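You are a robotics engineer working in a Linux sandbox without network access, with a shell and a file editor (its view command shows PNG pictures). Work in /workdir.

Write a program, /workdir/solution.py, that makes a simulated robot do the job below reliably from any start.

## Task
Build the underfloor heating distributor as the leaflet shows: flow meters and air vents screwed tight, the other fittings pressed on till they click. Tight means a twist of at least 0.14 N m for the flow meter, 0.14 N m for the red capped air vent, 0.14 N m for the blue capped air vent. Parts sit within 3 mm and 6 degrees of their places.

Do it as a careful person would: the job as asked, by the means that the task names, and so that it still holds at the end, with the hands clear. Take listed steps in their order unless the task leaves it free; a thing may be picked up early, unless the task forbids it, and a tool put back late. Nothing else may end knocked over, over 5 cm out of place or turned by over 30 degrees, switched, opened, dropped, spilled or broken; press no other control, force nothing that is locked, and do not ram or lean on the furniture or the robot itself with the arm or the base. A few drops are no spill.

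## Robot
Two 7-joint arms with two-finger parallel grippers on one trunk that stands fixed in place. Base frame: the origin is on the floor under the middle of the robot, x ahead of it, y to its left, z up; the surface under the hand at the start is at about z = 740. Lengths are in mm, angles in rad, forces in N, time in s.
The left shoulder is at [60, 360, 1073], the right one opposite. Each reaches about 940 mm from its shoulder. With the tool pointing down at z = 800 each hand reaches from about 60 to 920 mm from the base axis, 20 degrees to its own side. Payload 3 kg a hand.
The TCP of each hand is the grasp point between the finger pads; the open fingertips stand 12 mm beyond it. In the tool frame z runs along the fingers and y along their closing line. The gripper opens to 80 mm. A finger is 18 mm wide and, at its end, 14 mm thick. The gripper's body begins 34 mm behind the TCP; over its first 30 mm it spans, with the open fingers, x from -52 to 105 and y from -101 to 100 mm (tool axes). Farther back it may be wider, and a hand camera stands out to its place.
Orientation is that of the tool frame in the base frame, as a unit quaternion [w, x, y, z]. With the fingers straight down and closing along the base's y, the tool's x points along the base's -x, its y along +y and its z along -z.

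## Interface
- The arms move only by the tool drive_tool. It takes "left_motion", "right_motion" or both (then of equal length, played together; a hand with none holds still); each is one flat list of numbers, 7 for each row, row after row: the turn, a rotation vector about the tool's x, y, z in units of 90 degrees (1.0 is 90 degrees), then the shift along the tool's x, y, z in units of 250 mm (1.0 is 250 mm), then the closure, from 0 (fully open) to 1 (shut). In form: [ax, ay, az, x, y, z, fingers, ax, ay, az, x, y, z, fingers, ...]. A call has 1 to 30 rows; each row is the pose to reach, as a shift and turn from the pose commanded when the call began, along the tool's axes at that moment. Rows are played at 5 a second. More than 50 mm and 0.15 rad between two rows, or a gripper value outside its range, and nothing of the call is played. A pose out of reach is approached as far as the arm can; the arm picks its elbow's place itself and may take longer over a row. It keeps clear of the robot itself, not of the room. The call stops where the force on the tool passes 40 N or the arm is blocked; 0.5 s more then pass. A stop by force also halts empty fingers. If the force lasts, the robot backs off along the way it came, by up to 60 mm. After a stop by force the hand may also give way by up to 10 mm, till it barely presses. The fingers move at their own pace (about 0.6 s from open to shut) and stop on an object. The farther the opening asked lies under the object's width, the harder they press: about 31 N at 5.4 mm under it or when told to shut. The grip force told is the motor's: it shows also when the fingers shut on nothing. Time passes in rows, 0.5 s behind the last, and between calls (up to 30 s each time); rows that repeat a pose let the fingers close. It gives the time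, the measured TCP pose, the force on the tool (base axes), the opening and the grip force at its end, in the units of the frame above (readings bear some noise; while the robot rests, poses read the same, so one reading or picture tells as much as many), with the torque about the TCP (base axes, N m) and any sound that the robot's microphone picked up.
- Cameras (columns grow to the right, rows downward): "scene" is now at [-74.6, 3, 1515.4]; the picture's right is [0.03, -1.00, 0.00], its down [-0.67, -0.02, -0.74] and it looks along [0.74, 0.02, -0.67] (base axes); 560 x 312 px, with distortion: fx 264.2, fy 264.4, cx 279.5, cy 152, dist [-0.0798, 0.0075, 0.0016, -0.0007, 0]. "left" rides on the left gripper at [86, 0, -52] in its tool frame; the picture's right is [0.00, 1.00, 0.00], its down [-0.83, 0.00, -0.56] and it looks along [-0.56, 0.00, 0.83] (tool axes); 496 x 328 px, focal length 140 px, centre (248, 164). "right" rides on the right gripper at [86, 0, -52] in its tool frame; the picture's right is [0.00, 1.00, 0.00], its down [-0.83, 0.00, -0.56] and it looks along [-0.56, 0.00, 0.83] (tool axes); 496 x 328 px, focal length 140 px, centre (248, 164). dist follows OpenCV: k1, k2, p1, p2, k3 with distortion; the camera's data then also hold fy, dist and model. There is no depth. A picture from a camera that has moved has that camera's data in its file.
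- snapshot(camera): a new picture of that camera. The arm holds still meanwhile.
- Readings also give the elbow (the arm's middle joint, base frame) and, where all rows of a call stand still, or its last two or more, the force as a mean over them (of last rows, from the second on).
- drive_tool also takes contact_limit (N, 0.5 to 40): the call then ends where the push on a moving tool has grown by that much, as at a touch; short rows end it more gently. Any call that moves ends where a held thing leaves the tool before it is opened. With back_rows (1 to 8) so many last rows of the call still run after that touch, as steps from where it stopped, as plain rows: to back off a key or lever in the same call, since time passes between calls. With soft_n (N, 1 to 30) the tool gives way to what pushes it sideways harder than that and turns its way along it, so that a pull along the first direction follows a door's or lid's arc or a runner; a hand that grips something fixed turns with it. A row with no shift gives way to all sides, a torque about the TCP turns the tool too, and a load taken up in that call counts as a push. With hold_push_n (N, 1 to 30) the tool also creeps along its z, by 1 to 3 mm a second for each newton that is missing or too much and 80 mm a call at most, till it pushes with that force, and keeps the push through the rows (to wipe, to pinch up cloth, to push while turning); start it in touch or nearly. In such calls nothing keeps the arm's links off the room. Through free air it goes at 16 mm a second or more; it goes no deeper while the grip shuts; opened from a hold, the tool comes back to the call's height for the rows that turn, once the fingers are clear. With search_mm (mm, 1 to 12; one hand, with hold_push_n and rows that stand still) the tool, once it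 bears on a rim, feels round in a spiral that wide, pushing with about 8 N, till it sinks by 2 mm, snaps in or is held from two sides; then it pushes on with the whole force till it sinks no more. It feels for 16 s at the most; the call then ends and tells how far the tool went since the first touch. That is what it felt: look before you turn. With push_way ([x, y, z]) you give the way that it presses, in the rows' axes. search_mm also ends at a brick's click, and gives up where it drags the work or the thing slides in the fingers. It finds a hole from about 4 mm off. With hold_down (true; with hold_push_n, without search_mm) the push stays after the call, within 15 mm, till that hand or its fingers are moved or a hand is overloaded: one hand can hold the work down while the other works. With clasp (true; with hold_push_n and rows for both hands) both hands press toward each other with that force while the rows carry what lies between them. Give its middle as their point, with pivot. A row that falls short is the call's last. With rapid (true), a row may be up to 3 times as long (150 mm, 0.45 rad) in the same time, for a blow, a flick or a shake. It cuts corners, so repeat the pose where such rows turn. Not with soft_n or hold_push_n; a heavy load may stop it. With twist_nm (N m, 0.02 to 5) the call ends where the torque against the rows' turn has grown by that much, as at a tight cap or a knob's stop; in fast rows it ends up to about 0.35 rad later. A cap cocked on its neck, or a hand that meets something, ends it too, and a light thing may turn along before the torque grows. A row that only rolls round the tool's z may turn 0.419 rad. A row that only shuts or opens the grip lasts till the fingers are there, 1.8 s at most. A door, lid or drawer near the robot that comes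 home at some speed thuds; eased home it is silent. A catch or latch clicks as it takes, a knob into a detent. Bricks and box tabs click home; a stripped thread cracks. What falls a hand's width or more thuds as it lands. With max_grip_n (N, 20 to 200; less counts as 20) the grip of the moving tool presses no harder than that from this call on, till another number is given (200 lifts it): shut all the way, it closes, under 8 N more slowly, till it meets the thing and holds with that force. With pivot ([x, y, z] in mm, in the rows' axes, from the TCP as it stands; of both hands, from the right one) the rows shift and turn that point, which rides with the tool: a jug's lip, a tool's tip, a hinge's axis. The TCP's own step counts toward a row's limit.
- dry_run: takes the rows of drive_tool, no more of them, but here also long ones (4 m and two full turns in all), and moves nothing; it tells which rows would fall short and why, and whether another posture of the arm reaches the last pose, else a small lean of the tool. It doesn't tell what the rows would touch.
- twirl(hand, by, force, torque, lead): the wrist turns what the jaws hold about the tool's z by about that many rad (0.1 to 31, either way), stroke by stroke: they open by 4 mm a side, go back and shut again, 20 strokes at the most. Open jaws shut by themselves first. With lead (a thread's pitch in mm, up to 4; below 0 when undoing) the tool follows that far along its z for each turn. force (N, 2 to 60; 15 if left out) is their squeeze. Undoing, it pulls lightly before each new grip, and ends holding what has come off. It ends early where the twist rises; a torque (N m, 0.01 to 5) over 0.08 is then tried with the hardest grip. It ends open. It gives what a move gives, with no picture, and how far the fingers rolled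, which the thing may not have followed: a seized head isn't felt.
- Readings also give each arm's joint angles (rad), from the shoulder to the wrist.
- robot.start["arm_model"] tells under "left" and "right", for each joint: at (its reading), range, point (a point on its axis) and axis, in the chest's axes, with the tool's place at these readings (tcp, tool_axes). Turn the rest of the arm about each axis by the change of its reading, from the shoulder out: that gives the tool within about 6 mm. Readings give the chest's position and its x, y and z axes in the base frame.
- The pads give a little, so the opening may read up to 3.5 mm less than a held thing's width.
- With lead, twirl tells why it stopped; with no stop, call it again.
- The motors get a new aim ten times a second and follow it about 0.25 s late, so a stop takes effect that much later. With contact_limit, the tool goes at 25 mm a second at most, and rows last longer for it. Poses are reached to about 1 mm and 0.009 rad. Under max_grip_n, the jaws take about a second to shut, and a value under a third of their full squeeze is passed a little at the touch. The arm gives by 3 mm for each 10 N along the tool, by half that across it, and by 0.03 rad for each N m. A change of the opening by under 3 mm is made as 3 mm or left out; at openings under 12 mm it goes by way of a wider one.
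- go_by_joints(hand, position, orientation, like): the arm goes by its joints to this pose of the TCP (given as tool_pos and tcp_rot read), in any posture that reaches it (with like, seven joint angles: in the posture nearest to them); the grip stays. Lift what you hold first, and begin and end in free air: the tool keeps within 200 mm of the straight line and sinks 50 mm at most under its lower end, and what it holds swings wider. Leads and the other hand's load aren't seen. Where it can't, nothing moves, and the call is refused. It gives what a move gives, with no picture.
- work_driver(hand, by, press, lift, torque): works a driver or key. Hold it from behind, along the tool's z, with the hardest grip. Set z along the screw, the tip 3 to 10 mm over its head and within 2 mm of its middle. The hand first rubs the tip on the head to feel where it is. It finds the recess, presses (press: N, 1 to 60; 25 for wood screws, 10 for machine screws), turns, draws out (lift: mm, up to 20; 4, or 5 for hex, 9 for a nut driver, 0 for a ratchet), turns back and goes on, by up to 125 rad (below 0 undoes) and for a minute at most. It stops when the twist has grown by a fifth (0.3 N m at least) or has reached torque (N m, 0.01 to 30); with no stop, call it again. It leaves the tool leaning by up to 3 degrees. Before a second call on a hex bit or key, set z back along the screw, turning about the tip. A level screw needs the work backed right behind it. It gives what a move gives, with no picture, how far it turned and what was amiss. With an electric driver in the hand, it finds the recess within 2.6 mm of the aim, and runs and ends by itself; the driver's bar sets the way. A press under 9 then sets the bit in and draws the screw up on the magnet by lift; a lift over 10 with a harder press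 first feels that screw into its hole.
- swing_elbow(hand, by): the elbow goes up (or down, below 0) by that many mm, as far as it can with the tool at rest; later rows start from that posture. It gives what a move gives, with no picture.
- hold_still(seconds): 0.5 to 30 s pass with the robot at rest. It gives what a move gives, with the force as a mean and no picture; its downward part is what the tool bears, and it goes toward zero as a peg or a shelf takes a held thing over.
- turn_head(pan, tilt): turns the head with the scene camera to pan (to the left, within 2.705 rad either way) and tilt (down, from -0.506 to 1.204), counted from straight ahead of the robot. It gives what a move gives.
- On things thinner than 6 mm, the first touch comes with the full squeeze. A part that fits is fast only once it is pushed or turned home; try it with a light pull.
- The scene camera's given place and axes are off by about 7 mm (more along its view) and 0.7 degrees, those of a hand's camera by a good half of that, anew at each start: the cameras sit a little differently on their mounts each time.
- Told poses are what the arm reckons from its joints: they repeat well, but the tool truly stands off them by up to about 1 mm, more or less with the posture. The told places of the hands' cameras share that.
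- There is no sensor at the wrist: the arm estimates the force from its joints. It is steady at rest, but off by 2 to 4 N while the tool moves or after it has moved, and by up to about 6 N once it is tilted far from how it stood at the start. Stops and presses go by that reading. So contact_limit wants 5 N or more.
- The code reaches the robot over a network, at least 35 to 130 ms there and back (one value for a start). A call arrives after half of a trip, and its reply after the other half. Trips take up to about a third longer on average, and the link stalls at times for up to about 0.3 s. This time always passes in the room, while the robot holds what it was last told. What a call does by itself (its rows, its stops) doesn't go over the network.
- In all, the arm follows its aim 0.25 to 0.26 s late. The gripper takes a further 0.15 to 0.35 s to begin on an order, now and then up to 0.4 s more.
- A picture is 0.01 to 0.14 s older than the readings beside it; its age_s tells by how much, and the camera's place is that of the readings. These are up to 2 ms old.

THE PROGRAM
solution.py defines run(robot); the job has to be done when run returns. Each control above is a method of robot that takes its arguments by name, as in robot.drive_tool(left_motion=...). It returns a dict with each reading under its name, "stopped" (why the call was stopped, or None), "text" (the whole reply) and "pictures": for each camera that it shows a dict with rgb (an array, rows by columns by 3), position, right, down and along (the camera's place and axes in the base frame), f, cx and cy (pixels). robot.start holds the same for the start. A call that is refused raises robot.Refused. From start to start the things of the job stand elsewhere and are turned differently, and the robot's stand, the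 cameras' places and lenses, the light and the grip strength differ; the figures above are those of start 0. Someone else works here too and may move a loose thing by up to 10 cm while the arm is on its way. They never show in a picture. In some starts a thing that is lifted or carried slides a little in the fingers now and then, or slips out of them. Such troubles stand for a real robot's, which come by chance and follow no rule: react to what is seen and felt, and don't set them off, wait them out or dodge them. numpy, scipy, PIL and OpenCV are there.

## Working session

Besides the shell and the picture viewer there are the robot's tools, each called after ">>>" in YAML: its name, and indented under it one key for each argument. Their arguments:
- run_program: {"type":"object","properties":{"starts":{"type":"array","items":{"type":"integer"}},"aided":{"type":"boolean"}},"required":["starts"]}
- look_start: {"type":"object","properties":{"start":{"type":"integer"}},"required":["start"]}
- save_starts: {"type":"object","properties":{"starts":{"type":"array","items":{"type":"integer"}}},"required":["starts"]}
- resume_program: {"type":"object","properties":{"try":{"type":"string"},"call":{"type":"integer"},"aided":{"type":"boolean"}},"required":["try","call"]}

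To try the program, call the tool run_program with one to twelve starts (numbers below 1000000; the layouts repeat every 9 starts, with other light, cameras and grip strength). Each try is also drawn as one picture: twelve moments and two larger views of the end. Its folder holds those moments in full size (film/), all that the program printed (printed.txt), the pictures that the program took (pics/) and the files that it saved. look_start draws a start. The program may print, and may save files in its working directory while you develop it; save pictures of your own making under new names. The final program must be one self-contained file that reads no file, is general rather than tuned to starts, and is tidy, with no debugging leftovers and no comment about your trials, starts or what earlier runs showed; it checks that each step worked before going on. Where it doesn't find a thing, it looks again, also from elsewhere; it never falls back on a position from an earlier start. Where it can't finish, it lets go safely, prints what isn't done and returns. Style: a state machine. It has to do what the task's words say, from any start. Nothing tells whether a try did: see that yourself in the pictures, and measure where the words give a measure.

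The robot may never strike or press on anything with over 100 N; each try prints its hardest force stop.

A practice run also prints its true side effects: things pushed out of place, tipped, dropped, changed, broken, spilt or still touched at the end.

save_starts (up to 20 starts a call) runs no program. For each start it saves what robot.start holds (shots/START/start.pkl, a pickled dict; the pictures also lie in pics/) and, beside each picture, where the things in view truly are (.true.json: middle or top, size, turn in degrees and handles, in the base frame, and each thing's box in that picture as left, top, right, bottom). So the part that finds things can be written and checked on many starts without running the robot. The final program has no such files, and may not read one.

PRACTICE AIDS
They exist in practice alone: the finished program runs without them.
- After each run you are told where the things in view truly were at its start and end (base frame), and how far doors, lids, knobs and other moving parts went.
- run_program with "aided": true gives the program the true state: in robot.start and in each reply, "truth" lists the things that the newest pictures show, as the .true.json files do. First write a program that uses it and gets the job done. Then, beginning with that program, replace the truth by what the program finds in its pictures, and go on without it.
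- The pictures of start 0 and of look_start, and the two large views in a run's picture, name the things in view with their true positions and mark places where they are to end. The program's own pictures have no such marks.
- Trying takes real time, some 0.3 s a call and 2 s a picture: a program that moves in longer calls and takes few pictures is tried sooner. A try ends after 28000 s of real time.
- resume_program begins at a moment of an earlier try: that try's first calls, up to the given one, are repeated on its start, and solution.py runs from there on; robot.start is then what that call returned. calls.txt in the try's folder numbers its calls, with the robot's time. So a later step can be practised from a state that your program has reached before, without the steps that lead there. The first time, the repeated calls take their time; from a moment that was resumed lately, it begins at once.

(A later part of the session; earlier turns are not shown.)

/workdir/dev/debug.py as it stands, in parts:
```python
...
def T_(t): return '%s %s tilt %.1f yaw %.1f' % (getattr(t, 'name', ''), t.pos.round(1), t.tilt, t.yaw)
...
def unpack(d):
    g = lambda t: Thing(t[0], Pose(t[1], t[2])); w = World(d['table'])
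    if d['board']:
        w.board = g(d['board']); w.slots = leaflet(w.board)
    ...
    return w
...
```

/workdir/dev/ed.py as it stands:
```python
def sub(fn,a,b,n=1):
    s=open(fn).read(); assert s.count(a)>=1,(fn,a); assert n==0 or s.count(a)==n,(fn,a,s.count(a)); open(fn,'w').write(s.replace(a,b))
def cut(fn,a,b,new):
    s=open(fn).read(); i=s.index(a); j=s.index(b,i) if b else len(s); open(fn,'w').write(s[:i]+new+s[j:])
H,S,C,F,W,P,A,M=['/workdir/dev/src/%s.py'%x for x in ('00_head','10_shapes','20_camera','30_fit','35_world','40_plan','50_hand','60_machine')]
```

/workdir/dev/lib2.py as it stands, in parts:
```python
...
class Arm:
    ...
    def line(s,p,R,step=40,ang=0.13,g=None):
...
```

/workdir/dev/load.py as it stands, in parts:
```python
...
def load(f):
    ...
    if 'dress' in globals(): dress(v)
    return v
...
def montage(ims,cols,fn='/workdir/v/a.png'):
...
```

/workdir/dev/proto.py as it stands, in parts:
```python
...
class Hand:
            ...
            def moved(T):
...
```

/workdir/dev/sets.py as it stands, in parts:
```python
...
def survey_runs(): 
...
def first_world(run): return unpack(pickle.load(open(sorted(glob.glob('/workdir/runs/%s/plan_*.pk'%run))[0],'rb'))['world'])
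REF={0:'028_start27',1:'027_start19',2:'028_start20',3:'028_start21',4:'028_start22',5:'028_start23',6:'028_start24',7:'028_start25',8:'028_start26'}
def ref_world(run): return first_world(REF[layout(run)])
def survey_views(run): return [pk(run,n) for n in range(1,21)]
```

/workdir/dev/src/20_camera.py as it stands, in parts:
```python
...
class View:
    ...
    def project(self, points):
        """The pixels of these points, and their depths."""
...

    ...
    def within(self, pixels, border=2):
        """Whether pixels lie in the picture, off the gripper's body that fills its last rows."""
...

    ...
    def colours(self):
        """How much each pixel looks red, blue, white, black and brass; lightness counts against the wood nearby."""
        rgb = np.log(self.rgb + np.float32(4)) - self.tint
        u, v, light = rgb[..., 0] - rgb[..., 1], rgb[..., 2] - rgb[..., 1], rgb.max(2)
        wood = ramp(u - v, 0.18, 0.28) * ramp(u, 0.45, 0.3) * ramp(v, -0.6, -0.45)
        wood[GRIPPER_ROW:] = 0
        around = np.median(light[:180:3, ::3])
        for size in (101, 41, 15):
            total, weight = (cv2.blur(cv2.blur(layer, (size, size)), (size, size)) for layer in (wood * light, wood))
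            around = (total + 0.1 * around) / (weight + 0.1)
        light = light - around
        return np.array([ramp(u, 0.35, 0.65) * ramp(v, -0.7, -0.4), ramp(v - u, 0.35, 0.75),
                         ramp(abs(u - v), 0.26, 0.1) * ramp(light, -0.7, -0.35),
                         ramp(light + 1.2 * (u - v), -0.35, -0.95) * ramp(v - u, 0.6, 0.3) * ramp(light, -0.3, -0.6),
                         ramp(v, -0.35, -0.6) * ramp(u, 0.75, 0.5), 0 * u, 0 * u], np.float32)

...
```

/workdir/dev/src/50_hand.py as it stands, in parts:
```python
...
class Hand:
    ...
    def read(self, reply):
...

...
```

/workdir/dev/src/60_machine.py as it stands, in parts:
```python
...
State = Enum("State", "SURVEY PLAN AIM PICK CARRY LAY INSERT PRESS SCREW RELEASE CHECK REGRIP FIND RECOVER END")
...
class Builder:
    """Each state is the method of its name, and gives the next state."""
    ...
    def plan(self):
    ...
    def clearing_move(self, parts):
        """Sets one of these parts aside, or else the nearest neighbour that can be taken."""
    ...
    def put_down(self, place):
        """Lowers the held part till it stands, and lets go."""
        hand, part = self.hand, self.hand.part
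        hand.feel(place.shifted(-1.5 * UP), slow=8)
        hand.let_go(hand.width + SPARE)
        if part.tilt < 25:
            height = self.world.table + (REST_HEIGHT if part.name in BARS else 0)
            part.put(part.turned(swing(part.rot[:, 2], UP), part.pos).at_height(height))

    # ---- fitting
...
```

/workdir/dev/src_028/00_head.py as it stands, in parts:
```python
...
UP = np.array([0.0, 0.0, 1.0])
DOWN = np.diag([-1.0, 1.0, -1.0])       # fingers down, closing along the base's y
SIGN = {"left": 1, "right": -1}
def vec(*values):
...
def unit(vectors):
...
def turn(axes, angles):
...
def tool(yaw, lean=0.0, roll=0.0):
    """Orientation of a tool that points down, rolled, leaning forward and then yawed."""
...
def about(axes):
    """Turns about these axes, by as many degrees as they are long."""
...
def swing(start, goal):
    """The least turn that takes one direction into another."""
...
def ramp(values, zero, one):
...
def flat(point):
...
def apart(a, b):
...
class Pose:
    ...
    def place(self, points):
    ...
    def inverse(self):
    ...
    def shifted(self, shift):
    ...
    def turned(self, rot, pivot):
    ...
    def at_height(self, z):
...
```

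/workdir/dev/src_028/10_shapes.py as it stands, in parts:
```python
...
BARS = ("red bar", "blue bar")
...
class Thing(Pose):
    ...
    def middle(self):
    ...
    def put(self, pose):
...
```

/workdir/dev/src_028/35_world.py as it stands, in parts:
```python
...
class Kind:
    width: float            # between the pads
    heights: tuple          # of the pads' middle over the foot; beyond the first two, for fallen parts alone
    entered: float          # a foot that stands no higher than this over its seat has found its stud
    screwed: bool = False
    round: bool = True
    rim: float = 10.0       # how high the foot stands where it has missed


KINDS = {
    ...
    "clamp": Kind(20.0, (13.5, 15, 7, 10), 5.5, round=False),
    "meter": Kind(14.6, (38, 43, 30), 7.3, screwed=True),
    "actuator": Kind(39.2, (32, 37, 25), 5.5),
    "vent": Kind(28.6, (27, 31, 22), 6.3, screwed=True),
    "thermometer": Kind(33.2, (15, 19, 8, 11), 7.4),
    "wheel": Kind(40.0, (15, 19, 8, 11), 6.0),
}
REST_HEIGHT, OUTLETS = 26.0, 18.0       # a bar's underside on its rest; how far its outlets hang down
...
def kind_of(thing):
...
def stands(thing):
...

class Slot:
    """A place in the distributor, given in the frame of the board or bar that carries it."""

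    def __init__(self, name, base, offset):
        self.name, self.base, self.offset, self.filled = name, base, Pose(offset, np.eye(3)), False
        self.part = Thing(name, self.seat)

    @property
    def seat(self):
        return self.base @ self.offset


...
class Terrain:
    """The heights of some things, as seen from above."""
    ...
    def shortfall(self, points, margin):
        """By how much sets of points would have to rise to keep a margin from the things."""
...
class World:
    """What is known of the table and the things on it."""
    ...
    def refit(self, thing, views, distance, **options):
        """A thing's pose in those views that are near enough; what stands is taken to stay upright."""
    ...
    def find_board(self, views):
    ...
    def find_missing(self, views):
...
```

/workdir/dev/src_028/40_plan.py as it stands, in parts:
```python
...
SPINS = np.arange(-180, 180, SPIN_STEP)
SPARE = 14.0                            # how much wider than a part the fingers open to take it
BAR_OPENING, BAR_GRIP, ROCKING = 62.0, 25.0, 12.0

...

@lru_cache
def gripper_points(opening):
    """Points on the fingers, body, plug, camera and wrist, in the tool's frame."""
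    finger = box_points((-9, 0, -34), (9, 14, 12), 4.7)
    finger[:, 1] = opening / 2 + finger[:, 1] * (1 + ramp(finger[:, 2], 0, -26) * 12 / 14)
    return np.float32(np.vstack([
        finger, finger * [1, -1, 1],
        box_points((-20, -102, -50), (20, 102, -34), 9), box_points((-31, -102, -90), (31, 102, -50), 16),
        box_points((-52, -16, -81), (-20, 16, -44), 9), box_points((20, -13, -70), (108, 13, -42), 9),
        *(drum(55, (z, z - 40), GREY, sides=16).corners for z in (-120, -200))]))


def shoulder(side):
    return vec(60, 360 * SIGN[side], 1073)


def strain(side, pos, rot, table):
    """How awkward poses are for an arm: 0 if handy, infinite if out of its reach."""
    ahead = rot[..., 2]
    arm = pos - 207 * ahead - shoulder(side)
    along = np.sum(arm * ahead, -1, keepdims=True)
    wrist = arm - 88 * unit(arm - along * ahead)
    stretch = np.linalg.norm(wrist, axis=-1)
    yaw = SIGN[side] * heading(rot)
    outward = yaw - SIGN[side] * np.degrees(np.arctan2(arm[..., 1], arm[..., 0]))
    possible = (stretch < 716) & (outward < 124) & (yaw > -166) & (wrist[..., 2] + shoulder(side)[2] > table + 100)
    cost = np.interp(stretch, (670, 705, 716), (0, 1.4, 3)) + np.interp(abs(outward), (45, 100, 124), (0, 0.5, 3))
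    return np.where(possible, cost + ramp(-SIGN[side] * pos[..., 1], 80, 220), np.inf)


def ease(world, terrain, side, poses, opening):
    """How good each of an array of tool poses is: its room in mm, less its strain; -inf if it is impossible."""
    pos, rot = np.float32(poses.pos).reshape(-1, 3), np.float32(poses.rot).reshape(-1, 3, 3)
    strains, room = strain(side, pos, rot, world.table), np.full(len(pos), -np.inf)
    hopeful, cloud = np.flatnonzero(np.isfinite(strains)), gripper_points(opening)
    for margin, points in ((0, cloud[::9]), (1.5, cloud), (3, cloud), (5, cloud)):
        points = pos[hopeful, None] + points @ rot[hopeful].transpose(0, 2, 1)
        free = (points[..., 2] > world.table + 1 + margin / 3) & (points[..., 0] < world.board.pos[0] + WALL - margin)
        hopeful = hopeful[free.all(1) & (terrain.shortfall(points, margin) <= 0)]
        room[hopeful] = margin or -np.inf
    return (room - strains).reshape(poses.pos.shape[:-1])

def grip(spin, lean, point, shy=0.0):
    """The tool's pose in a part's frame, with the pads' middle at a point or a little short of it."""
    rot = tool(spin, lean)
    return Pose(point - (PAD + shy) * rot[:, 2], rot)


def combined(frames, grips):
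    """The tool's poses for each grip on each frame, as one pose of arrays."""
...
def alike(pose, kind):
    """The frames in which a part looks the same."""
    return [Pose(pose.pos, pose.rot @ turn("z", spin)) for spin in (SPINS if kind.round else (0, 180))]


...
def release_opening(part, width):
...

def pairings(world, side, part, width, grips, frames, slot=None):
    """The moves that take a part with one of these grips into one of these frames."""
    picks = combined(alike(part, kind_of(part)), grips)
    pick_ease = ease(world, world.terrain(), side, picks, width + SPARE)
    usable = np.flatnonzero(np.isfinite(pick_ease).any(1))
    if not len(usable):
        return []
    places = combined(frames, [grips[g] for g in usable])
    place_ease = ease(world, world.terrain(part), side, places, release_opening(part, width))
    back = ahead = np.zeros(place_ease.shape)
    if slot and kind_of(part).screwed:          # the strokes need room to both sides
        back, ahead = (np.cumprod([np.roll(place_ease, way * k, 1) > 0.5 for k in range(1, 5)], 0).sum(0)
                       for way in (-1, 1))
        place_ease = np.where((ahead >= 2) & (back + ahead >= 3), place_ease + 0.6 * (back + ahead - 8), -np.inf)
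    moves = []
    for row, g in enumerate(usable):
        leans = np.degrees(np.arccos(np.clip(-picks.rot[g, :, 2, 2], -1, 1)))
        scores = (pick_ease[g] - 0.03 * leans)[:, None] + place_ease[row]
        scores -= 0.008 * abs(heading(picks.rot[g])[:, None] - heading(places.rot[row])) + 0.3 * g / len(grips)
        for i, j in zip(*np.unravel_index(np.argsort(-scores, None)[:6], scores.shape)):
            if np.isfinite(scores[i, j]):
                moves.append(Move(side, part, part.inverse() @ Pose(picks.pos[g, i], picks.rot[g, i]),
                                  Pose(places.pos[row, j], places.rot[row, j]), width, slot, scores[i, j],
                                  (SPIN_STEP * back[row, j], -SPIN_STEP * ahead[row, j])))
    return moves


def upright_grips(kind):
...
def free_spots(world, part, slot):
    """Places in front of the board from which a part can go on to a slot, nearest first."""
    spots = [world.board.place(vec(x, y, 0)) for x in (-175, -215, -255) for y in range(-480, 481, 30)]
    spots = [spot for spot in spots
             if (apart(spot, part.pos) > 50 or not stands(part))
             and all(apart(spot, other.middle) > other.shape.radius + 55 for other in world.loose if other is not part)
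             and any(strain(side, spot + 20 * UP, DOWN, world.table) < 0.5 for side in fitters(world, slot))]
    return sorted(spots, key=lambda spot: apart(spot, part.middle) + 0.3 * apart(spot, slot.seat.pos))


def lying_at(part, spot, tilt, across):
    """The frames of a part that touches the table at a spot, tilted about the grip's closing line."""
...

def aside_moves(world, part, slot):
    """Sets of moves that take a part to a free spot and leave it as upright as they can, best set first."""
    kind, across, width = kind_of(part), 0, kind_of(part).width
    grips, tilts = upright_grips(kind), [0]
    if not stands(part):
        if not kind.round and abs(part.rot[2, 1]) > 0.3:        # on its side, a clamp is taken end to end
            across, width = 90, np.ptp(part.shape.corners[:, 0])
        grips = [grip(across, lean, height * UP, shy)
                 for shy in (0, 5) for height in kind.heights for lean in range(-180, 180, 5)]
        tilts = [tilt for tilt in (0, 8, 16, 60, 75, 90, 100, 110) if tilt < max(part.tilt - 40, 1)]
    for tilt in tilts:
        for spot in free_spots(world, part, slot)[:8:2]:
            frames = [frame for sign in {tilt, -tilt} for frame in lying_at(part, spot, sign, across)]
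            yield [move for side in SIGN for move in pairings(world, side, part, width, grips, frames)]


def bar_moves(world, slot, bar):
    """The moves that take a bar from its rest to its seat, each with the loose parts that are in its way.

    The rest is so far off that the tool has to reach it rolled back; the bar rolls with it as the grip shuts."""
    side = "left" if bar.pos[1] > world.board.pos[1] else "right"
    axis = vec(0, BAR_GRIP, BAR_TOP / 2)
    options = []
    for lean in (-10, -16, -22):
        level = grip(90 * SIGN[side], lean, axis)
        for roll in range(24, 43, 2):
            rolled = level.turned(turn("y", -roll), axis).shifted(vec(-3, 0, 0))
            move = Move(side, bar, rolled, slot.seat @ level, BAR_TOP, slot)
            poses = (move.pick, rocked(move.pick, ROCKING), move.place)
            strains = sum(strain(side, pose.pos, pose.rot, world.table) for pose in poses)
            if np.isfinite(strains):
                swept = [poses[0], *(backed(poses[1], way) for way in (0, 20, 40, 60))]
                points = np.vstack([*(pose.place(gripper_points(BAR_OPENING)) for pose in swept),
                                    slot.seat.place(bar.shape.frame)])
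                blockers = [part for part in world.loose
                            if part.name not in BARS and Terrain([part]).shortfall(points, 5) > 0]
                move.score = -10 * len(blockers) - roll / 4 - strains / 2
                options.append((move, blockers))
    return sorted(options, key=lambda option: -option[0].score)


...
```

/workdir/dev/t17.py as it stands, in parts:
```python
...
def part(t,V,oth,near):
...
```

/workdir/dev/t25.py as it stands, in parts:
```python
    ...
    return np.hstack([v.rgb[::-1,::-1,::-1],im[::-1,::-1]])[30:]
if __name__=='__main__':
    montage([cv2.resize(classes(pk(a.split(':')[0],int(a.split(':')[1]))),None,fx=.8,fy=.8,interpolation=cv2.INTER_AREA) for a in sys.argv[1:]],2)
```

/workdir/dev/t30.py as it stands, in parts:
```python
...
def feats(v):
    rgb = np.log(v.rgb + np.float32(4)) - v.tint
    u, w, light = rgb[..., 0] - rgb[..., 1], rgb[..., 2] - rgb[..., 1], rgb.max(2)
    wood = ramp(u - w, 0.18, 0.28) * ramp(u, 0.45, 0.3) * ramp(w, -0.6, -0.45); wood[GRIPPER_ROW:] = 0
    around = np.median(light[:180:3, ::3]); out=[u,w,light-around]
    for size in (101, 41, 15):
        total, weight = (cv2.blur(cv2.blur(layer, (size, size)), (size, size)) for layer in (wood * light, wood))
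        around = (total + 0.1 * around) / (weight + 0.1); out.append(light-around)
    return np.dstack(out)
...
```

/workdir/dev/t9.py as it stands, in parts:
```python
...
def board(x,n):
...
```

```bash
cd /workdir/dev; cat > e21.py <<'E'
from ed import *
sub(C,'(101, 41, 15)','(101, 41)')
cut(C,'''                         ramp(abs(u - v), 0.26, 0.1)''','''                         ramp(v, -0.35, -0.6)''','''                         ramp(abs(u - v), 0.24, 0.1) * ramp(light, -0.45, -0.15),
                         ramp(light + 1.2 * (u - v), -0.15, -0.55) * ramp(abs(u - v), 0.5, 0.25),
''')
E
python3 e21.py
cat > t32.py <<'E'
exec(open('sets.py').read())
runs=[r for r in survey_runs()]
if len(sys.argv)>2: runs=runs[int(sys.argv[1])::int(sys.argv[2])]
elif len(sys.argv)>1: runs=[sys.argv[1]]
_sf=World.standing_fits
for run in runs:
    t0=time.process_time(); V=survey_views(run); ref=ref_world(run); w=World(first_world(run).table)
    try: w.find_board(V)
    except Trouble as e: print(run,e); continue
    bs=w.refit(w.board,V,300).share
    w.find_missing(V)
    errs=[(min(apart(t.pos,u.pos) for u in ref.loose if u.name==t.name),t) for t in w.loose]
    sh=sorted((w.refit(t,V,350).share,t.name) for t in w.loose)
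    print(run,'board %.1f %.2f'%(apart(w.board.pos,ref.board.pos),bs),'missing',[m.name for m in w.missing],'bad',[(round(e,1),T_(t)) for e,t in errs if e>2.5 or t.tilt>4],'max %.1f'%max(e for e,t in errs),'low',['%.2f %s'%x for x in sh[:2]],'%.0fs'%(time.process_time()-t0),flush=True)
E
export OMP_NUM_THREADS=1 OPENBLAS_NUM_THREADS=1; (python3 t32.py 0 2 > /tmp/a.txt 2>&1 &  python3 t32.py 1 2 > /tmp/b.txt 2>&1; wait); cat /tmp/a.txt /tmp/b.txt
```

```text
026_start0 board 0.8 0.79 missing [] bad [] max 2.3 low ['0.69 clamp', '0.70 blue bar'] 14s
026_start2 board 1.8 0.73 missing [] bad [(2.6, 'red bar [932.2 234.6 765.8] tilt 0.0 yaw -0.2'), (2.7, 'flow meter [851.2 243.3 739.8] tilt 0.0 yaw 81.9'), (2.6, 'flow meter [850.  377.7 739.8] tilt 0.0 yaw -169.8')] max 2.7 low ['0.55 blue bar', '0.71 blue thermometer'] 13s
026_start4 board 0.8 0.82 missing [] bad [] max 1.5 low ['0.66 blue bar', '0.78 red bar'] 12s
027_start12 board 2.5 0.78 missing [] bad [(3.0, 'blue bar [ 932.  -190.5  764.3] tilt 0.0 yaw -0.0'), (3.5, 'red bar [931.7 336.1 764.3] tilt 0.0 yaw -0.1'), (2.9, 'blue wheel [803.8 417.2 738.3] tilt 0.0 yaw -100.9'), (2.9, 'red vent [823.6 216.  738.3] tilt 0.0 yaw 4.1'), (2.8, 'flow meter [781.  284.6 738.3] tilt 0.0 yaw 120.8'), (3.1, 'flow meter [861.4 426.  738.3] tilt 0.0 yaw 18.5'), (3.5, 'flow meter [858.8 495.2 738.3] tilt 0.0 yaw -170.3')] max 3.5 low ['0.66 blue bar', '0.75 red bar'] 11s
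027_start14 board 0.6 0.82 missing [] bad [(3.3, 'red bar [929.9 235.5 765.7] tilt 0.0 yaw -0.1'), (3.0, 'blue wheel [792.8 389.3 739.7] tilt 0.0 yaw 15.4'), (3.1, 'red thermometer [823.3 324.  739.7] tilt 0.0 yaw 89.4'), (2.7, 'red vent [769.3 170.7 739.7] tilt 0.0 yaw -12.9'), (2.8, 'flow meter [789.2 253.3 739.7] tilt 0.0 yaw 171.2'), (3.3, 'flow meter [843.7 388.  739.7] tilt 0.0 yaw 179.0'), (2.8, 'flow meter [729.4 264.7 739.7] tilt 0.0 yaw 129.8'), (2.8, 'clamp [741.5 325.1 739.7] tilt 0.0 yaw 160.8'), (2.9, 'clamp [565.2 419.8 739.7] tilt 0.0 yaw -149.9')] max 3.3 low ['0.67 blue bar', '0.72 red bar'] 11s
027_start16 board 1.3 0.65 missing [] bad [] max 1.9 low ['0.46 blue bar', '0.62 blue thermometer'] 14s
027_start18 board 0.8 0.77 missing [] bad [(3.1, 'red bar [928.3 236.2 765. ] tilt 0.0 yaw -0.3')] max 3.1 low ['0.67 red bar', '0.68 blue bar'] 11s
028_start20 board 0.1 0.81 missing [] bad [] max 0.2 low ['0.77 blue bar', '0.77 red bar'] 11s
028_start22 board 0.1 0.74 missing [] bad [] max 1.2 low ['0.68 clamp', '0.69 blue bar'] 11s
028_start24 board 0.0 0.76 missing [] bad [] max 0.1 low ['0.69 blue bar', '0.73 red bar'] 11s
028_start26 board 0.0 0.80 missing [] bad [] max 0.2 low ['0.65 blue bar', '0.75 red bar'] 12s
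028_start28 board 1.3 0.80 missing [] bad [] max 1.5 low ['0.55 clamp', '0.68 blue bar'] 12s
026_start1 board 1.8 0.79 missing [] bad [(2.5, 'flow meter [859.9 300.2 739.2] tilt 0.0 yaw 128.3')] max 2.5 low ['0.61 blue bar', '0.68 red bar'] 13s
026_start3 board 0.5 0.75 missing [] bad [] max 1.5 low ['0.62 blue bar', '0.71 red bar'] 12s
027_start11 board 1.6 0.78 missing [] bad [(2.5, 'flow meter [848.8 379.3 739.3] tilt 0.0 yaw 168.7')] max 2.5 low ['0.62 blue bar', '0.74 red bar'] 12s
027_start13 board 1.7 0.71 missing [] bad [(2.5, 'blue bar [ 929.9 -289.9  765.7] tilt 0.0 yaw -0.0')] max 2.5 low ['0.52 blue bar', '0.65 red bar'] 15s
027_start15 board 0.7 0.74 missing [] bad [] max 1.6 low ['0.57 clamp', '0.63 clamp'] 11s
027_start17 board 1.3 0.76 missing [] bad [] max 2.5 low ['0.67 blue bar', '0.68 red bar'] 11s
027_start19 board 0.0 0.74 missing [] bad [] max 0.1 low ['0.69 blue bar', '0.71 clamp'] 11s
028_start21 board 0.1 0.78 missing [] bad [] max 0.3 low ['0.70 blue bar', '0.79 red bar'] 11s
028_start23 board 0.1 0.71 missing [] bad [] max 0.2 low ['0.63 blue bar', '0.70 clamp'] 11s
028_start25 board 0.0 0.76 missing [] bad [] max 0.1 low ['0.63 blue bar', '0.73 red bar'] 11s
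028_start27 board 0.0 0.74 missing [] bad [] max 0.1 low ['0.68 blue bar', '0.72 red bar'] 12s
```

```bash
cd /workdir/dev; cat slips.py; python3 slips.py 026 027 028 | cut -c1-260
```

```text
import re,sys,glob
for f in sorted(sum((glob.glob('/workdir/runs/%s*/log.txt'%a) for a in sys.argv[1:]),[])):
    L=open(f).read().split('\n'); name=None
    for i,l in enumerate(L):
        m=re.search(r'MOVE (\w+) (.*?) \[(.*?)\].*place \[(.*?)\].* (slot|ASIDE)',l)
        if m: name=m.group(2); a=[round(float(x)) for x in m.group(3).split()[:2]]; b=[round(float(x)) for x in m.group(4).split()]; kind=m.group(5)
        m=re.search(r'c(\d+) (CARRY|INSERT|LAY|PRESS|SCREW) +drive \w (\d+) .*?\[(.*?)\] \[(.*?)\] o (\S+)',l)
        if m and 'TROUBLE' in L[i+1] and ('left the tool' in l or float(m.group(6))<3):
            found=[re.sub(r' +',' ',x.split('fit')[1].split('moved')[0])+x.split('share')[1] for x in L[i:i+70] if 'FIND' in x and 'fit '+name in x]
            print(f.split('/')[-2],'c'+m.group(1),m.group(2),name,kind,a,'->',b,'ended',[round(float(x)) for x in m.group(4).split()],'|',found[-1:] )
026_start2 c60 CARRY actuator ASIDE [738, -197] -> [584, -54, 775] ended [691, -155, 861] | [' actuator [ 757. -208.4 761.4] tilt 93.0 yaw 84.9  0.78 3']
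026_start4 c437 CARRY actuator slot [860, -364] -> [709, 24, 847] ended [827, -282, 810] | [' actuator [ 856.7 -332. 740.2] tilt 0.0 yaw 152.2  0.97 3']
027_start13 c775 CARRY blue thermometer slot [697, -322] -> [710, 102, 834] ended [699, -277, 802] | [' blue thermometer [ 582.8 -264.8 739.7] tilt 0.0 yaw 68.2  0.65 3']
028_start22 c49 CARRY blue vent ASIDE [752, -179] -> [583, -176, 770] ended [726, -179, 805] | [' blue vent [ 750.6 -178. 739.8] tilt 0.0 yaw 174.8  0.90 3']
028_start23 c415 CARRY blue vent slot [702, -276] -> [710, -155, 846] ended [707, -206, 859] | [' blue vent [ 692.5 -226.7 754.1] tilt 89.5 yaw 53.9  0.85 3']
028_start24 c107 CARRY red bar slot [929, 233] -> [806, 0, 828] ended [916, 244, 846] | [' red bar [992.6 237.6 777.3] tilt 139.9 yaw 166.3  0.66 3']
028_start26 c418 CARRY blue vent slot [694, -243] -> [710, -154, 846] ended [712, -159, 872] | [' blue vent [ 703.6 -201. 739.5] tilt 0.0 yaw -162.2  0.88 3']
028_start26 c616 CARRY blue wheel slot [783, 384] -> [710, 148, 830] ended [747, 269, 794] | [' blue wheel [733.6 259.6 750.5] tilt 64.9 yaw -65.6  0.82 3']
028_start26 c635 CARRY blue wheel slot [749, 308] -> [710, 148, 830] ended [731, 234, 818] | [' blue wheel [733.6 259.6 750.5] tilt 64.9 yaw -65.6  0.82 3']
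028_start27 c537 CARRY red vent slot [584, 127] -> [806, -154, 874] ended [678, 7, 913] | [' red vent [586.9 -83.4 753.3] tilt 88.1 yaw 165.0  0.82 3']
```

```bash
cd /workdir/dev; cat > t33.py <<'E'
exec(open('sets.py').read())
# table outline seen from above, from survey views
for run in ('028_start20','028_start21'):
    V=survey_views(run); xs,ys=np.meshgrid(np.arange(1150,300,-2.),np.arange(900,-900,-2.),indexing='ij'); G=np.dstack([xs,ys,xs*0+740])
    acc=np.zeros(xs.shape+(3,)); wt=np.zeros(xs.shape)
    for v in V:
        p,d=v.project(G); ok=v.within(p)&(d>20)&(p[...,1]<200); w=ok/np.linalg.norm(G-v.pos,axis=2)**6
        acc+=w[...,None]*cv2.remap(v.rgb,*np.float32(p).transpose(2,0,1),cv2.INTER_LINEAR); wt+=w
    im=np.uint8(acc/(wt[...,None]+1e-30))[...,::-1].copy()
    for x in range(400,1101,100): cv2.line(im,(0,(1150-x)//2),(20,(1150-x)//2),(0,255,0)); cv2.putText(im,str(x),(22,(1150-x)//2+4),0,.4,(0,255,0))
    for y in range(-800,801,200): cv2.putText(im,'|%d'%y,((900-y)//2,418),0,.4,(0,255,0))
    globals().setdefault('ims',[]).append(im)
montage(ims,1)
E
python3 t33.py; grep -h "CARRY.*drive" ../runs/028_start25/log.txt | head -8 | cut -c1-170
```

```text
  104.6 c49 CARRY       drive r 17  [ 582.  -146.4  791. ] [60.  19.9 -0.2] o 37.6 F [-1.0, -0.6, 0.4] Tz 0.04 
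  127.8 c61 CARRY       drive l 10  [582.9 125.  780.9] [14.9 -0.   0. ] o 27.9 F [0.3, -0.4, -0.1] Tz 0.06 
  152.4 c73 CARRY       drive r 15  [ 582.1 -265.4  784.6] [15.  15.1 -0. ] o 38.5 F [0.3, 0.2, 1.4] Tz 0.12 
  183.5 c90 CARRY       drive r 19  [710.9  -1.4 892. ] [-89.8 -16.6   0.2] o 31.9 F [1.2, -0.9, -4.8] Tz 0.15 
  212.9 c103 CARRY       drive l 14  [582.1 216.3 791.1] [-0.2  9.9  0. ] o 14.3 F [-0.6, -1.1, -0.2] Tz 0.08 
  242.2 c120 CARRY       drive l 16  [804.    0.7 917.1] [ 89.6 -23.7  -0.2] o 31.9 F [-1.9, -1.8, -5.7] Tz 0.08 
  279.3 c137 CARRY       drive r 15  [ 804.7 -112.3  883.3] [0.1 4.8 0.2] o 19.1 F [0.2, -1.1, -0.6] Tz 0.04 
  314.6 c154 CARRY       drive l 14  [806.4  61.9 881.6] [0.2 5.  0.3] o 19.1 F [-0.5, -0.1, -0.5] Tz 0.14 
```

View /workdir/v/a.png

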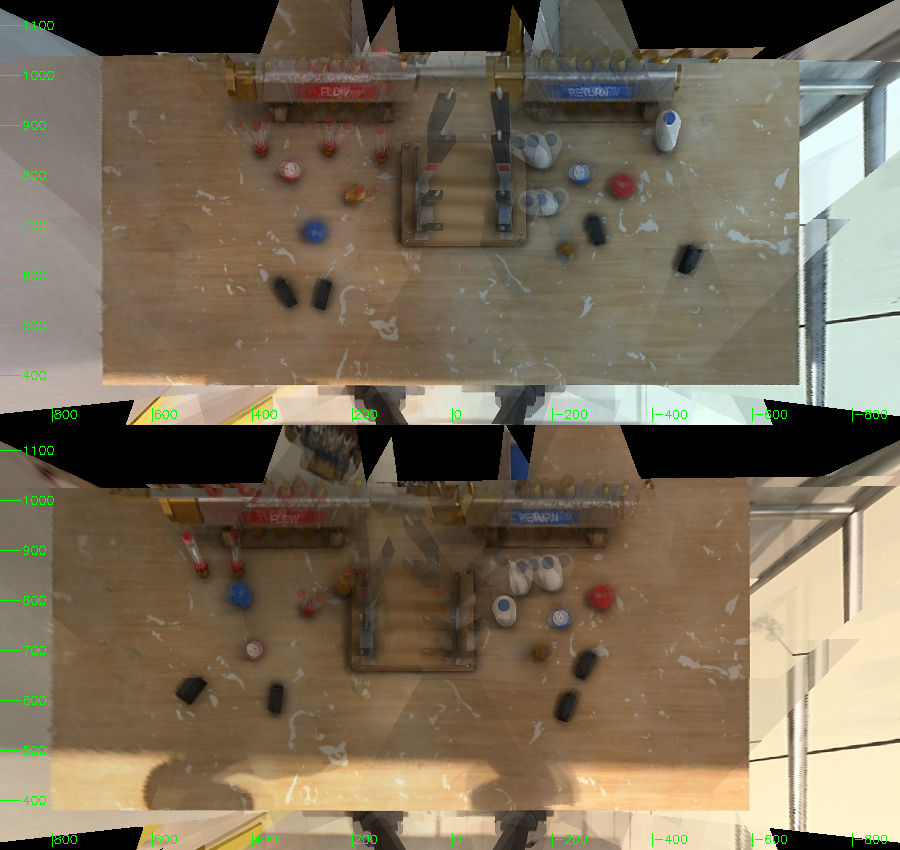

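```bash
cd /workdir/dev; cat > t34.py <<'E'
# build the list of (world state, move) along the nominal plan of each layout
exec(open('sets.py').read())
def pack(w):
    f = lambda t: (t.name, t.pos, t.rot)
    return dict(table=w.table, board=w.board and f(w.board), rests=[f(t) for t in w.rests], loose=[f(t) for t in w.loose],
                missing=[f(t) for t in w.missing], slots=[(s.filled, f(s.part)) for s in w.slots])
class FakeHand:
    def __init__(s,side): s.side=side; s.pose=Pose(vec(450,480*SIGN[side],950),DOWN)
    def can_reach(s,p): return True
    def travel(s,*a): pass
def builder(w):
    B=Builder.__new__(Builder); B.world=w; B.hands={s:FakeHand(s) for s in SIGN}; B.hand=None; B.slot_tries=B.all_tries=0; B.failed=[]; B.move=None; return B
if __name__=='__main__':
    out=[]
    for lay,run in REF.items():
        w=first_world(run); B=builder(w); line=[]; t0=time.process_time()
        for k in range(40):
            try: st=B.plan()
            except Hopeless as e: line.append('HOPELESS %s'%e); break
            if st is State.END: break
            m=B.move; out.append((lay,pack(w),w.loose.index(m.part),m.place.pos,bool(m.slot)))
            if m.slot: w.loose.remove(m.part); m.slot.filled=True; B.slot_tries=0
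            else: m.part.put(m.place@m.grip.inverse()); line.append('%d:%s'%(k,m.part.name))
        print(lay,k,'moves; aside',line,'%.0fs'%(time.process_time()-t0),flush=True)
    pickle.dump(out,open('nominal.pk','wb'))
E
export OMP_NUM_THREADS=1; timeout 560 python3 t34.py
```

```text
0 23 moves; aside ['0:blue vent', '1:red vent', '2:actuator', '4:flow meter', '20:red wheel'] 13s
1 22 moves; aside ['0:red vent', '1:actuator', '3:flow meter', '19:red wheel'] 11s
2 23 moves; aside ['0:actuator', '1:flow meter', '3:flow meter', '16:red vent', '20:red wheel'] 11s
3 24 moves; aside ['0:red vent', '1:flow meter', '2:actuator', '3:actuator', '9:clamp', '21:red wheel'] 14s
4 23 moves; aside ['0:blue vent', '1:red vent', '2:flow meter', '3:actuator', '20:red wheel'] 14s
5 23 moves; aside ['0:red vent', '1:actuator', '3:flow meter', '8:flow meter', '20:red wheel'] 13s
6 22 moves; aside ['0:actuator', '1:actuator', '3:flow meter', '19:red wheel'] 13s
7 23 moves; aside ['0:actuator', '1:red vent', '2:actuator', '4:flow meter', '20:red wheel'] 15s
8 25 moves; aside ['0:actuator', '1:flow meter', '2:actuator', '4:red thermometer', '5:flow meter', '18:red vent', '22:red wheel'] 16s
```

```bash
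cd /workdir/dev; cat > e22.py <<'E'
from ed import *
sub(W,'''    rim: float = 10.0       # how high the foot stands where it has missed
''','''    rim: float = 10.0       # how high the foot stands where it has missed
    rests: tuple = (0, 90)  # the tilts at which it lies still
''')
sub(W,'7.3, screwed=True)','7.3, screwed=True, rests=(0, 97))')
sub(W,'(15, 19, 8, 11), 7.4)','(15, 19, 8, 11), 7.4, rests=(0, 58, 90, 180))')
sub(W,'(15, 19, 8, 11), 6.0)','(15, 19, 8, 11), 6.0, rests=(0, 65, 90, 180))')
sub(P,'''def grip(spin, lean, point, shy=0.0):
    """The tool's pose in a part's frame, with the pads' middle at a point or a little short of it."""
    rot = tool(spin, lean)
''','''def grip(spin, lean, point, shy=0.0, roll=0.0):
    """The tool's pose in a part's frame, with the pads' middle at a point or a little short of it."""
    rot = tool(spin, lean, roll)
''')
sub(P,'''    return [Pose(pose.pos, pose.rot @ turn("z", spin)) for spin in (SPINS if kind.round else (0, 180))]
''','''    level = 0 if stands(pose) else np.degrees(np.arctan2(pose.rot[2, 1], pose.rot[2, 0]))
    return [Pose(pose.pos, pose.rot @ turn("z", spin)) for spin in (SPINS + level if kind.round else (0, 180))]
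''')
sub(P,'def pairings(world, side, part, width, grips, frames, slot=None):','def pairings(world, side, part, width, grips, frames, slot=None, promise=0.0):')
sub(P,'''release_opening(part, width))
    back''','''release_opening(part, width)) + promise
    back''')
cut(P,'def aside_moves(','def bar_moves(','''@lru_cache
def side_grips(kind, across):
    """Grips on the sides of a fallen part, with which it can be raised."""
    return [grip(spin, lean, height * UP, shy) for shy in (0, 5) for height in kind.heights
            for spin in (across, across + 180) for lean in range(-180, 180, 5)]


def end_grips(part):
    """Grips on the foot and top of a fallen part, with which it can only be moved."""
    return [grip(spin, 0, part.shape.middle, shy, roll) for shy in (0, 5) for spin in SPINS for roll in (90, -90)]


def prospects(world, part, spot, tilt, across, width):
    """For each yaw of a part that lies at a spot: how well it could be raised further."""
    kind, terrain = kind_of(part), world.terrain(part)
    grips, lower = side_grips(kind, across), max(rest for rest in kind.rests if rest < tilt - 50)
    picks, places = (combined(lying_at(part, spot, angle, across), grips) for angle in (tilt, lower + TOPPLE[1]))
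    return np.max([ease(world, terrain, side, picks, width + SPARE)
                   + ease(world, terrain, side, places, width + SPARE).max(1, keepdims=True) for side in SIGN], (0, 1))


def aside_moves(world, part, slot):
    """Sets of moves that take a part to a free spot and leave it as upright as they can, best set first."""
    kind, spots = kind_of(part), free_spots(world, part, slot)
    across, width = 0, kind.width
    if not kind.round and abs(part.rot[2, 1]) > 0.3:        # on its side, a clamp is raised by its ends
        across, width = 90, np.ptp(part.shape.corners[:, 0])
    grips = upright_grips(kind) if stands(part) else side_grips(kind, across)
    options = [(rest, rest + extra, width, grips) for rest in kind.rests for extra in TOPPLE
               if rest == extra == 0 or rest + extra < part.tilt - 30]
    if not stands(part):
        rest = nearest_rest(part)
        options += [(rest, rest, width, grips), (rest, rest, np.ptp(part.shape.corners[:, 2]), end_grips(part))]
    for rest, tilt, span, grips in options:
        for spot in spots:
            promise = prospects(world, part, spot, rest, across, width) if rest else 0.0
            frames = lying_at(part, spot, tilt, across)
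            yield [move for side in SIGN for move in pairings(world, side, part, span, grips, frames, None, promise)]


''')
sub(P,'''BAR_OPENING, BAR_GRIP''','''TOPPLE = (0, 8, 16)                     # how far off a tilt at which it lies still a part may be let go
BAR_OPENING, BAR_GRIP''')
sub(P,'''    return sorted(spots, key=lambda spot: apart(spot, part.middle) + 0.3 * apart(spot, slot.seat.pos))
''','''    chosen = []
    for spot in sorted(spots, key=lambda spot: apart(spot, part.middle) + 0.3 * apart(spot, slot.seat.pos)):
        if all(apart(spot, other) > 55 for other in chosen):
            chosen.append(spot)
    return chosen[:5]
''')
sub(W,'''class Slot:''','''def nearest_rest(part):
    return min(kind_of(part).rests, key=lambda rest: abs(rest - part.tilt))


class Slot:''')
sub(M,'''        if part.tilt < 25:
            height = self.world.table + (REST_HEIGHT if part.name in BARS else 0)
            part.put(part.turned(swing(part.rot[:, 2], UP), part.pos).at_height(height))
''','''        part.put(toppled(part, self.world.table + (REST_HEIGHT - OUTLETS if part.name in BARS else 0)))
''')
sub(W,'''class Slot:''','''def toppled(part, floor):
    """The pose that a part takes when it is let go on a floor."""
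    axis = unit(np.cross(UP, part.rot[:, 2]) + 1e-12)
    pose = part.turned(about(axis * (nearest_rest(part) - part.tilt)), part.middle)
    return pose.shifted((floor - pose.place(part.shape.corners)[:, 2].min()) * UP)


class Slot:''')
E
python3 e22.py
cat > t35.py <<'E'
__name__='x'; exec(open('t34.py').read())
seed,count=int(sys.argv[1]),int(sys.argv[2]); rng=np.random.default_rng(seed)
N=[x for x in pickle.load(open('nominal.pk','rb'))]
def inside(t,pts,d=0.5):
    q=np.float32((pts-t.pos)@t.rot); return ((np.einsum('sfk,nk->nsf',t.shape.normals,q)-t.shape.levels).max(2)<-d).any()
def fall(w,part,goal):
    k=kind_of(part); others=[t for t in w.things if t is not part]
    for _ in range(200):
        d=flat(goal-part.pos); L=np.linalg.norm(d); p=flat(part.pos)+d/L*min(L,rng.exponential(45))+flat(rng.normal(size=2)*28)
        tilt=rng.choice(k.rests[1:],p=[.6,.2,.2] if len(k.rests)>2 else [1.]); across=0 if k.round else 90
        f=lying_at(part,p+w.table*UP,tilt,across)[0]; f=f.turned(turn('z',rng.uniform(0,360)),p)
        q=(p-w.board.pos)@w.board.rot
        if abs(q[0])<92 and abs(q[1])<119: f=f.shifted(12.1*UP)
        t=Thing(part.name,f); pts=t.place(t.shape.frame)
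        if not any(inside(o,pts) for o in others if apart(o.middle,p)<o.shape.radius+40): return t
res=[]
for n in range(count):
    lay,d,i,goal,is_slot=N[rng.integers(len(N))]; w=unpack(d); part=w.loose[i]
    if part.name in BARS: continue
    f=fall(w,part,goal); part.put(f); start=(pack(w),i); B=builder(w); steps=[]; t0=time.process_time(); ok=False; desc=T_(part)+' rel %s'%((part.middle-w.board.pos)[:2].round())
    for k in range(6):
        m=B.clearing_move([part])
        if m is None: break
        m.part.put(m.place@m.grip.inverse()); steps.append('%s%s%d'%(m.side[0],('' if m.part is part else '*')+('E' if abs(m.grip.rot[2,1])>.9 else ''),round(m.part.tilt))); m.part.put(toppled(m.part,w.table))
        if stands(part): ok=True; break
    print('OK ' if ok else 'BAD',lay,sum(s.filled for s in w.slots),desc,steps,'%.0fs'%(time.process_time()-t0),flush=True)
    if not ok: res.append(start); pickle.dump(res,open('bad%d.pk'%seed,'wb'))
E
export OMP_NUM_THREADS=1; (timeout 400 python3 t35.py 1 40 > /tmp/a.txt 2>&1 &  timeout 400 python3 t35.py 2 40 > /tmp/b.txt 2>&1; wait); cat /tmp/a.txt /tmp/b.txt | cut -c1-170
```

```text
OK  4 2 clamp [667.2 249.5 749.8] tilt 90.0 yaw 28.0 rel [-94. 282.] ['l*0', 'l16'] 14s
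OK  4 10 actuator [ 752.  -236.3  759.4] tilt 90.0 yaw 13.7 rel [  18. -204.] ['r90', 'r0'] 3s
OK  7 6 flow meter [591.7 188.6 754. ] tilt 97.0 yaw 145.1 rel [-142.  197.] ['l97', 'l0'] 3s
OK  3 0 red vent [615.7 160.2 753.9] tilt 90.0 yaw -80.3 rel [-137.   62.] ['r0'] 1s
BAD 6 9 actuator [749.6 -73.6 772. ] tilt 90.0 yaw 40.7 rel [ 11. -31.] [] 19s
BAD 1 7 flow meter [790.6 176.5 754. ] tilt 97.0 yaw 22.4 rel [  6. 192.] [] 14s
OK  4 0 actuator [ 808.8 -282.9  759.4] tilt 90.0 yaw 66.0 rel [  61. -234.] ['r16'] 1s
OK  5 14 red thermometer [801.3 245.9 748.5] tilt 58.0 yaw -150.6 rel [ 35. 266.] ['l16'] 1s
OK  2 0 actuator [ 813.1 -213.3  759.4] tilt 90.0 yaw -177.4 rel [  31. -189.] ['r*0', 'r8'] 18s
OK  7 13 red vent [568.4 108.1 753.9] tilt 90.0 yaw -102.5 rel [-195.  110.] ['r0'] 1s
OK  6 3 clamp [599.9 336.2 750.3] tilt 90.0 yaw 52.1 rel [-163.  366.] ['l16'] 1s
OK  5 13 red vent [655.2  82.4 754.2] tilt 90.0 yaw 150.9 rel [-124.  119.] ['l0'] 1s
OK  8 9 actuator [597.5 -78.1 759.1] tilt 90.0 yaw -103.8 rel [-167.  -78.] ['r0'] 1s
BAD 7 7 flow meter [794.1 179.9 754. ] tilt 97.0 yaw 135.1 rel [ 57. 184.] [] 13s
OK  6 16 red wheel [ 802.4 -396.1  754.2] tilt 65.0 yaw -85.5 rel [  46. -381.] ['r0'] 1s
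OK  2 16 red wheel [ 700.3 -350.4  753.7] tilt 65.0 yaw 81.1 rel [ -55. -315.] ['r0'] 1s
OK  4 8 flow meter [842.1 343.3 754.1] tilt 97.0 yaw 123.0 rel [100. 345.] ['l97', 'l0'] 3s
OK  5 16 red wheel [ 583.9 -142.5  753.9] tilt 65.0 yaw -87.5 rel [-173. -128.] ['r0'] 1s
BAD 2 15 blue thermometer [ 773.4 -192.8  748.3] tilt 58.0 yaw -44.6 rel [  23. -174.] [] 17s
OK  0 11 actuator [ 877.6 -382.7  759.3] tilt 90.0 yaw 122.3 rel [ 105. -337.] ['r0'] 1s
OK  6 4 clamp [ 641.  -230.2  750.3] tilt 90.0 yaw 163.2 rel [-119. -211.] ['r16'] 1s
OK  6 10 actuator [ 606.2 -151.8  759.9] tilt 90.0 yaw 169.8 rel [-176. -121.] ['r0'] 1s
OK  8 0 actuator [ 713.6 -218.2  759.1] tilt 90.0 yaw 68.3 rel [ -35. -170.] ['r90', 'l0'] 4s
OK  7 0 red vent [668.7 156.7 753.9] tilt 90.0 yaw -132.2 rel [-106.  164.] ['l90', 'l0'] 4s
OK  8 2 clamp [ 591.9 -296.   749.5] tilt 90.0 yaw 143.7 rel [-170. -277.] ['r16'] 1s
OK  4 9 actuator [515.3 -81.3 759.4] tilt 90.0 yaw 7.7 rel [-218.  -52.] ['r0'] 1s
OK  4 15 blue thermometer [ 717.3 -272.   762.2] tilt 180.0 yaw -87.0 rel [ -41. -246.] ['r98', 'r8'] 42s
BAD 2 15 blue thermometer [ 773.7 -230.5  748.3] tilt 58.0 yaw 1.4 rel [  26. -205.] ['r*0'] 34s
OK  0 1 flow meter [818.8 217.8 754. ] tilt 97.0 yaw 159.4 rel [ 88. 232.] ['l97', 'l0'] 2s
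BAD 6 7 flow meter [722.1 179.2 754.6] tilt 97.0 yaw 130.6 rel [-16. 183.] ['l*0'] 27s
OK  1 16 red wheel [627.4 -21.1 753.6] tilt 65.0 yaw -8.3 rel [-120.    4.] ['l65', 'r0'] 5s
BAD 1 1 flow meter [875.6 230.4 754. ] tilt 97.0 yaw -78.2 rel [112. 286.] ['l*0', 'l*0'] 38s
OK  7 1 flow meter [788.9 234.1 754. ] tilt 97.0 yaw -154.6 rel [ 57. 272.] ['l97', 'l0'] 3s
OK  2 4 clamp [567.5 314.7 749.8] tilt 90.0 yaw 141.8 rel [-194.  334.] ['l16'] 1s
OK  6 4 clamp [ 599.6 -366.6  750.3] tilt 90.0 yaw 159.0 rel [-160. -347.] ['r16'] 1s
OK  6 8 flow meter [803.7 219.4 754.6] tilt 97.0 yaw -73.2 rel [ 38. 273.] ['l0'] 0s
OK  3 0 actuator [ 891.8 -149.2  759.3] tilt 90.0 yaw -167.7 rel [ 110. -229.] ['r0'] 0s
OK  6 0 actuator [ 851.9 -246.2  759.9] tilt 90.0 yaw -172.9 rel [  69. -223.] ['r0'] 0s
OK  7 10 actuator [ 715.7 -323.   759.3] tilt 90.0 yaw 82.3 rel [ -39. -273.] ['r8'] 2s
OK  2 6 flow meter [586.9  26.6 754.1] tilt 97.0 yaw -157.6 rel [-143.   63.] ['l97', 'r0'] 4s
OK  2 6 flow meter [626.1  23.3 754.1] tilt 97.0 yaw -11.7 rel [-160.   54.] ['l97', 'l8'] 4s
BAD 1 5 clamp [ 673.1 -182.5  749.7] tilt 90.0 yaw -86.0 rel [ -77. -155.] ['r*0', 'r*0', 'r*0', 'r*0', 'r*0', 'r*0'] 61s
OK  6 3 clamp [586.2 387.7 750.3] tilt 90.0 yaw -20.2 rel [-169.  420.] ['l16'] 1s
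OK  8 0 actuator [ 738.4 -251.9  759.1] tilt 90.0 yaw 64.7 rel [  -9. -205.] ['r90', 'r0'] 4s
BAD 4 7 flow meter [828.6 114.1 754.1] tilt 97.0 yaw -49.6 rel [ 51. 163.] [] 14s
BAD 7 12 blue vent [ 668.5 -141.1  766. ] tilt 90.0 yaw -0.7 rel [ -65. -116.] [] 15s
OK  0 16 red wheel [ 672.8 -265.4  753.6] tilt 65.0 yaw -166.1 rel [ -96. -244.] ['r0'] 1s
BAD 6 3 clamp [554.8 409.4 750.3] tilt 90.0 yaw -131.4 rel [-197.  431.] [] 11s
OK  6 3 clamp [600.1 416.4 750.3] tilt 90.0 yaw 151.8 rel [-161.  436.] ['l16'] 1s
OK  8 13 red vent [601.  133.2 753.7] tilt 90.0 yaw -144.2 rel [-177.  143.] ['l0'] 1s
OK  2 9 actuator [676.  -49.7 771.5] tilt 90.0 yaw -98.4 rel [-85. -50.] ['rE90', 'r0'] 11s
OK  4 0 red vent [644.5 134.9 754. ] tilt 90.0 yaw 153.8 rel [-136.  172.] ['l0'] 1s
OK  2 4 clamp [548.4 327.9 749.8] tilt 90.0 yaw 129.7 rel [-214.  349.] ['l16'] 1s
BAD 7 7 flow meter [786.9 216.4 754. ] tilt 97.0 yaw 75.6 rel [ 22. 213.] ['l*0'] 27s
BAD 0 7 flow meter [745.3 112.1 754. ] tilt 97.0 yaw -32.5 rel [-38. 152.] ['l*0'] 28s
OK  8 12 blue vent [ 784.8 -223.5  753.7] tilt 90.0 yaw -157.0 rel [   4. -209.] ['r90', 'r0'] 3s
OK  7 10 actuator [ 703.9 -165.5  759.3] tilt 90.0 yaw -88.2 rel [ -53. -166.] ['r0'] 0s
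BAD 1 12 blue vent [ 707.5 -212.8  753.9] tilt 90.0 yaw 116.7 rel [ -61. -164.] ['r*0', 'r*0', 'r*0', 'r*0'] 82s
OK  6 15 blue thermometer [ 786.4 -334.4  756.9] tilt 90.0 yaw 168.4 rel [  18. -306.] ['r8'] 1s
OK  4 16 red wheel [ 587.5 -111.9  759.8] tilt 90.0 yaw -110.7 rel [-175.  -97.] ['r8'] 2s
BAD 4 3 clamp [ 645.4 -341.8  749.8] tilt 90.0 yaw -28.5 rel [-110. -309.] ['r*0', 'r*0', 'r*0', 'r*0', 'r*0', 'r*0'] 75s
```

```bash
cd /workdir/dev; ls -la bad*.pk nominal.pk; grep -n "TOPPLE" src/*.py
cat > t36.py <<'E'
__name__='x'; exec(open('t34.py').read())
def plan_view(w,part,extra=()):
    c=part.middle[:2].round().astype(int); R=130; H=np.zeros((2*R,2*R),np.float32); im=np.zeros((2*R,2*R,3),np.uint8)
    T=w.terrain(part); T.shortfall(np.zeros((1,3)),0); g=T.grids[0]; i,j=c-T.CORNER
    H=np.maximum(g[i-R:i+R,j-R:j+R]-w.table,0); im=cv2.applyColorMap(np.uint8(np.clip(H*2,0,255)),cv2.COLORMAP_VIRIDIS)
    T=Terrain([part]); T.shortfall(np.zeros((1,3)),0); m=T.grids[0][i-R:i+R,j-R:j+R]>0; im[m]=im[m]//2+np.uint8([0,0,127])
    im=np.ascontiguousarray(im[::-1,::-1]); cv2.putText(im,'%s %d'%(part.name,part.tilt),(3,14),0,.45,(255,255,255)); cv2.rectangle(im,(0,0),(2*R-1,2*R-1),(255,255,255)); return im
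if len(sys.argv)>1 and sys.argv[1].endswith('.pk'):
    ims=[]
    for f in sys.argv[1:]:
        for d,i in pickle.load(open(f,'rb')): w=unpack(d); ims.append(plan_view(w,w.loose[i]))
    montage(ims,5)
E
python3 t36.py bad1.pk bad2.pk
```

```text
-rw-r--r-- 1 agent agent  24652 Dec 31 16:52 bad1.pk
-rw-r--r-- 1 agent agent  32671 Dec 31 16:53 bad2.pk
-rw-r--r-- 1 agent agent 204023 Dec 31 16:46 nominal.pk
src/40_plan.py:9:TOPPLE = (0, 8, 16)                     # how far off a tilt at which it lies still a part may be let go
src/40_plan.py:190:    picks, places = (combined(lying_at(part, spot, angle, across), grips) for angle in (tilt, lower + TOPPLE[1]))
src/40_plan.py:202:    options = [(rest, rest + extra, width, grips) for rest in kind.rests for extra in TOPPLE
```

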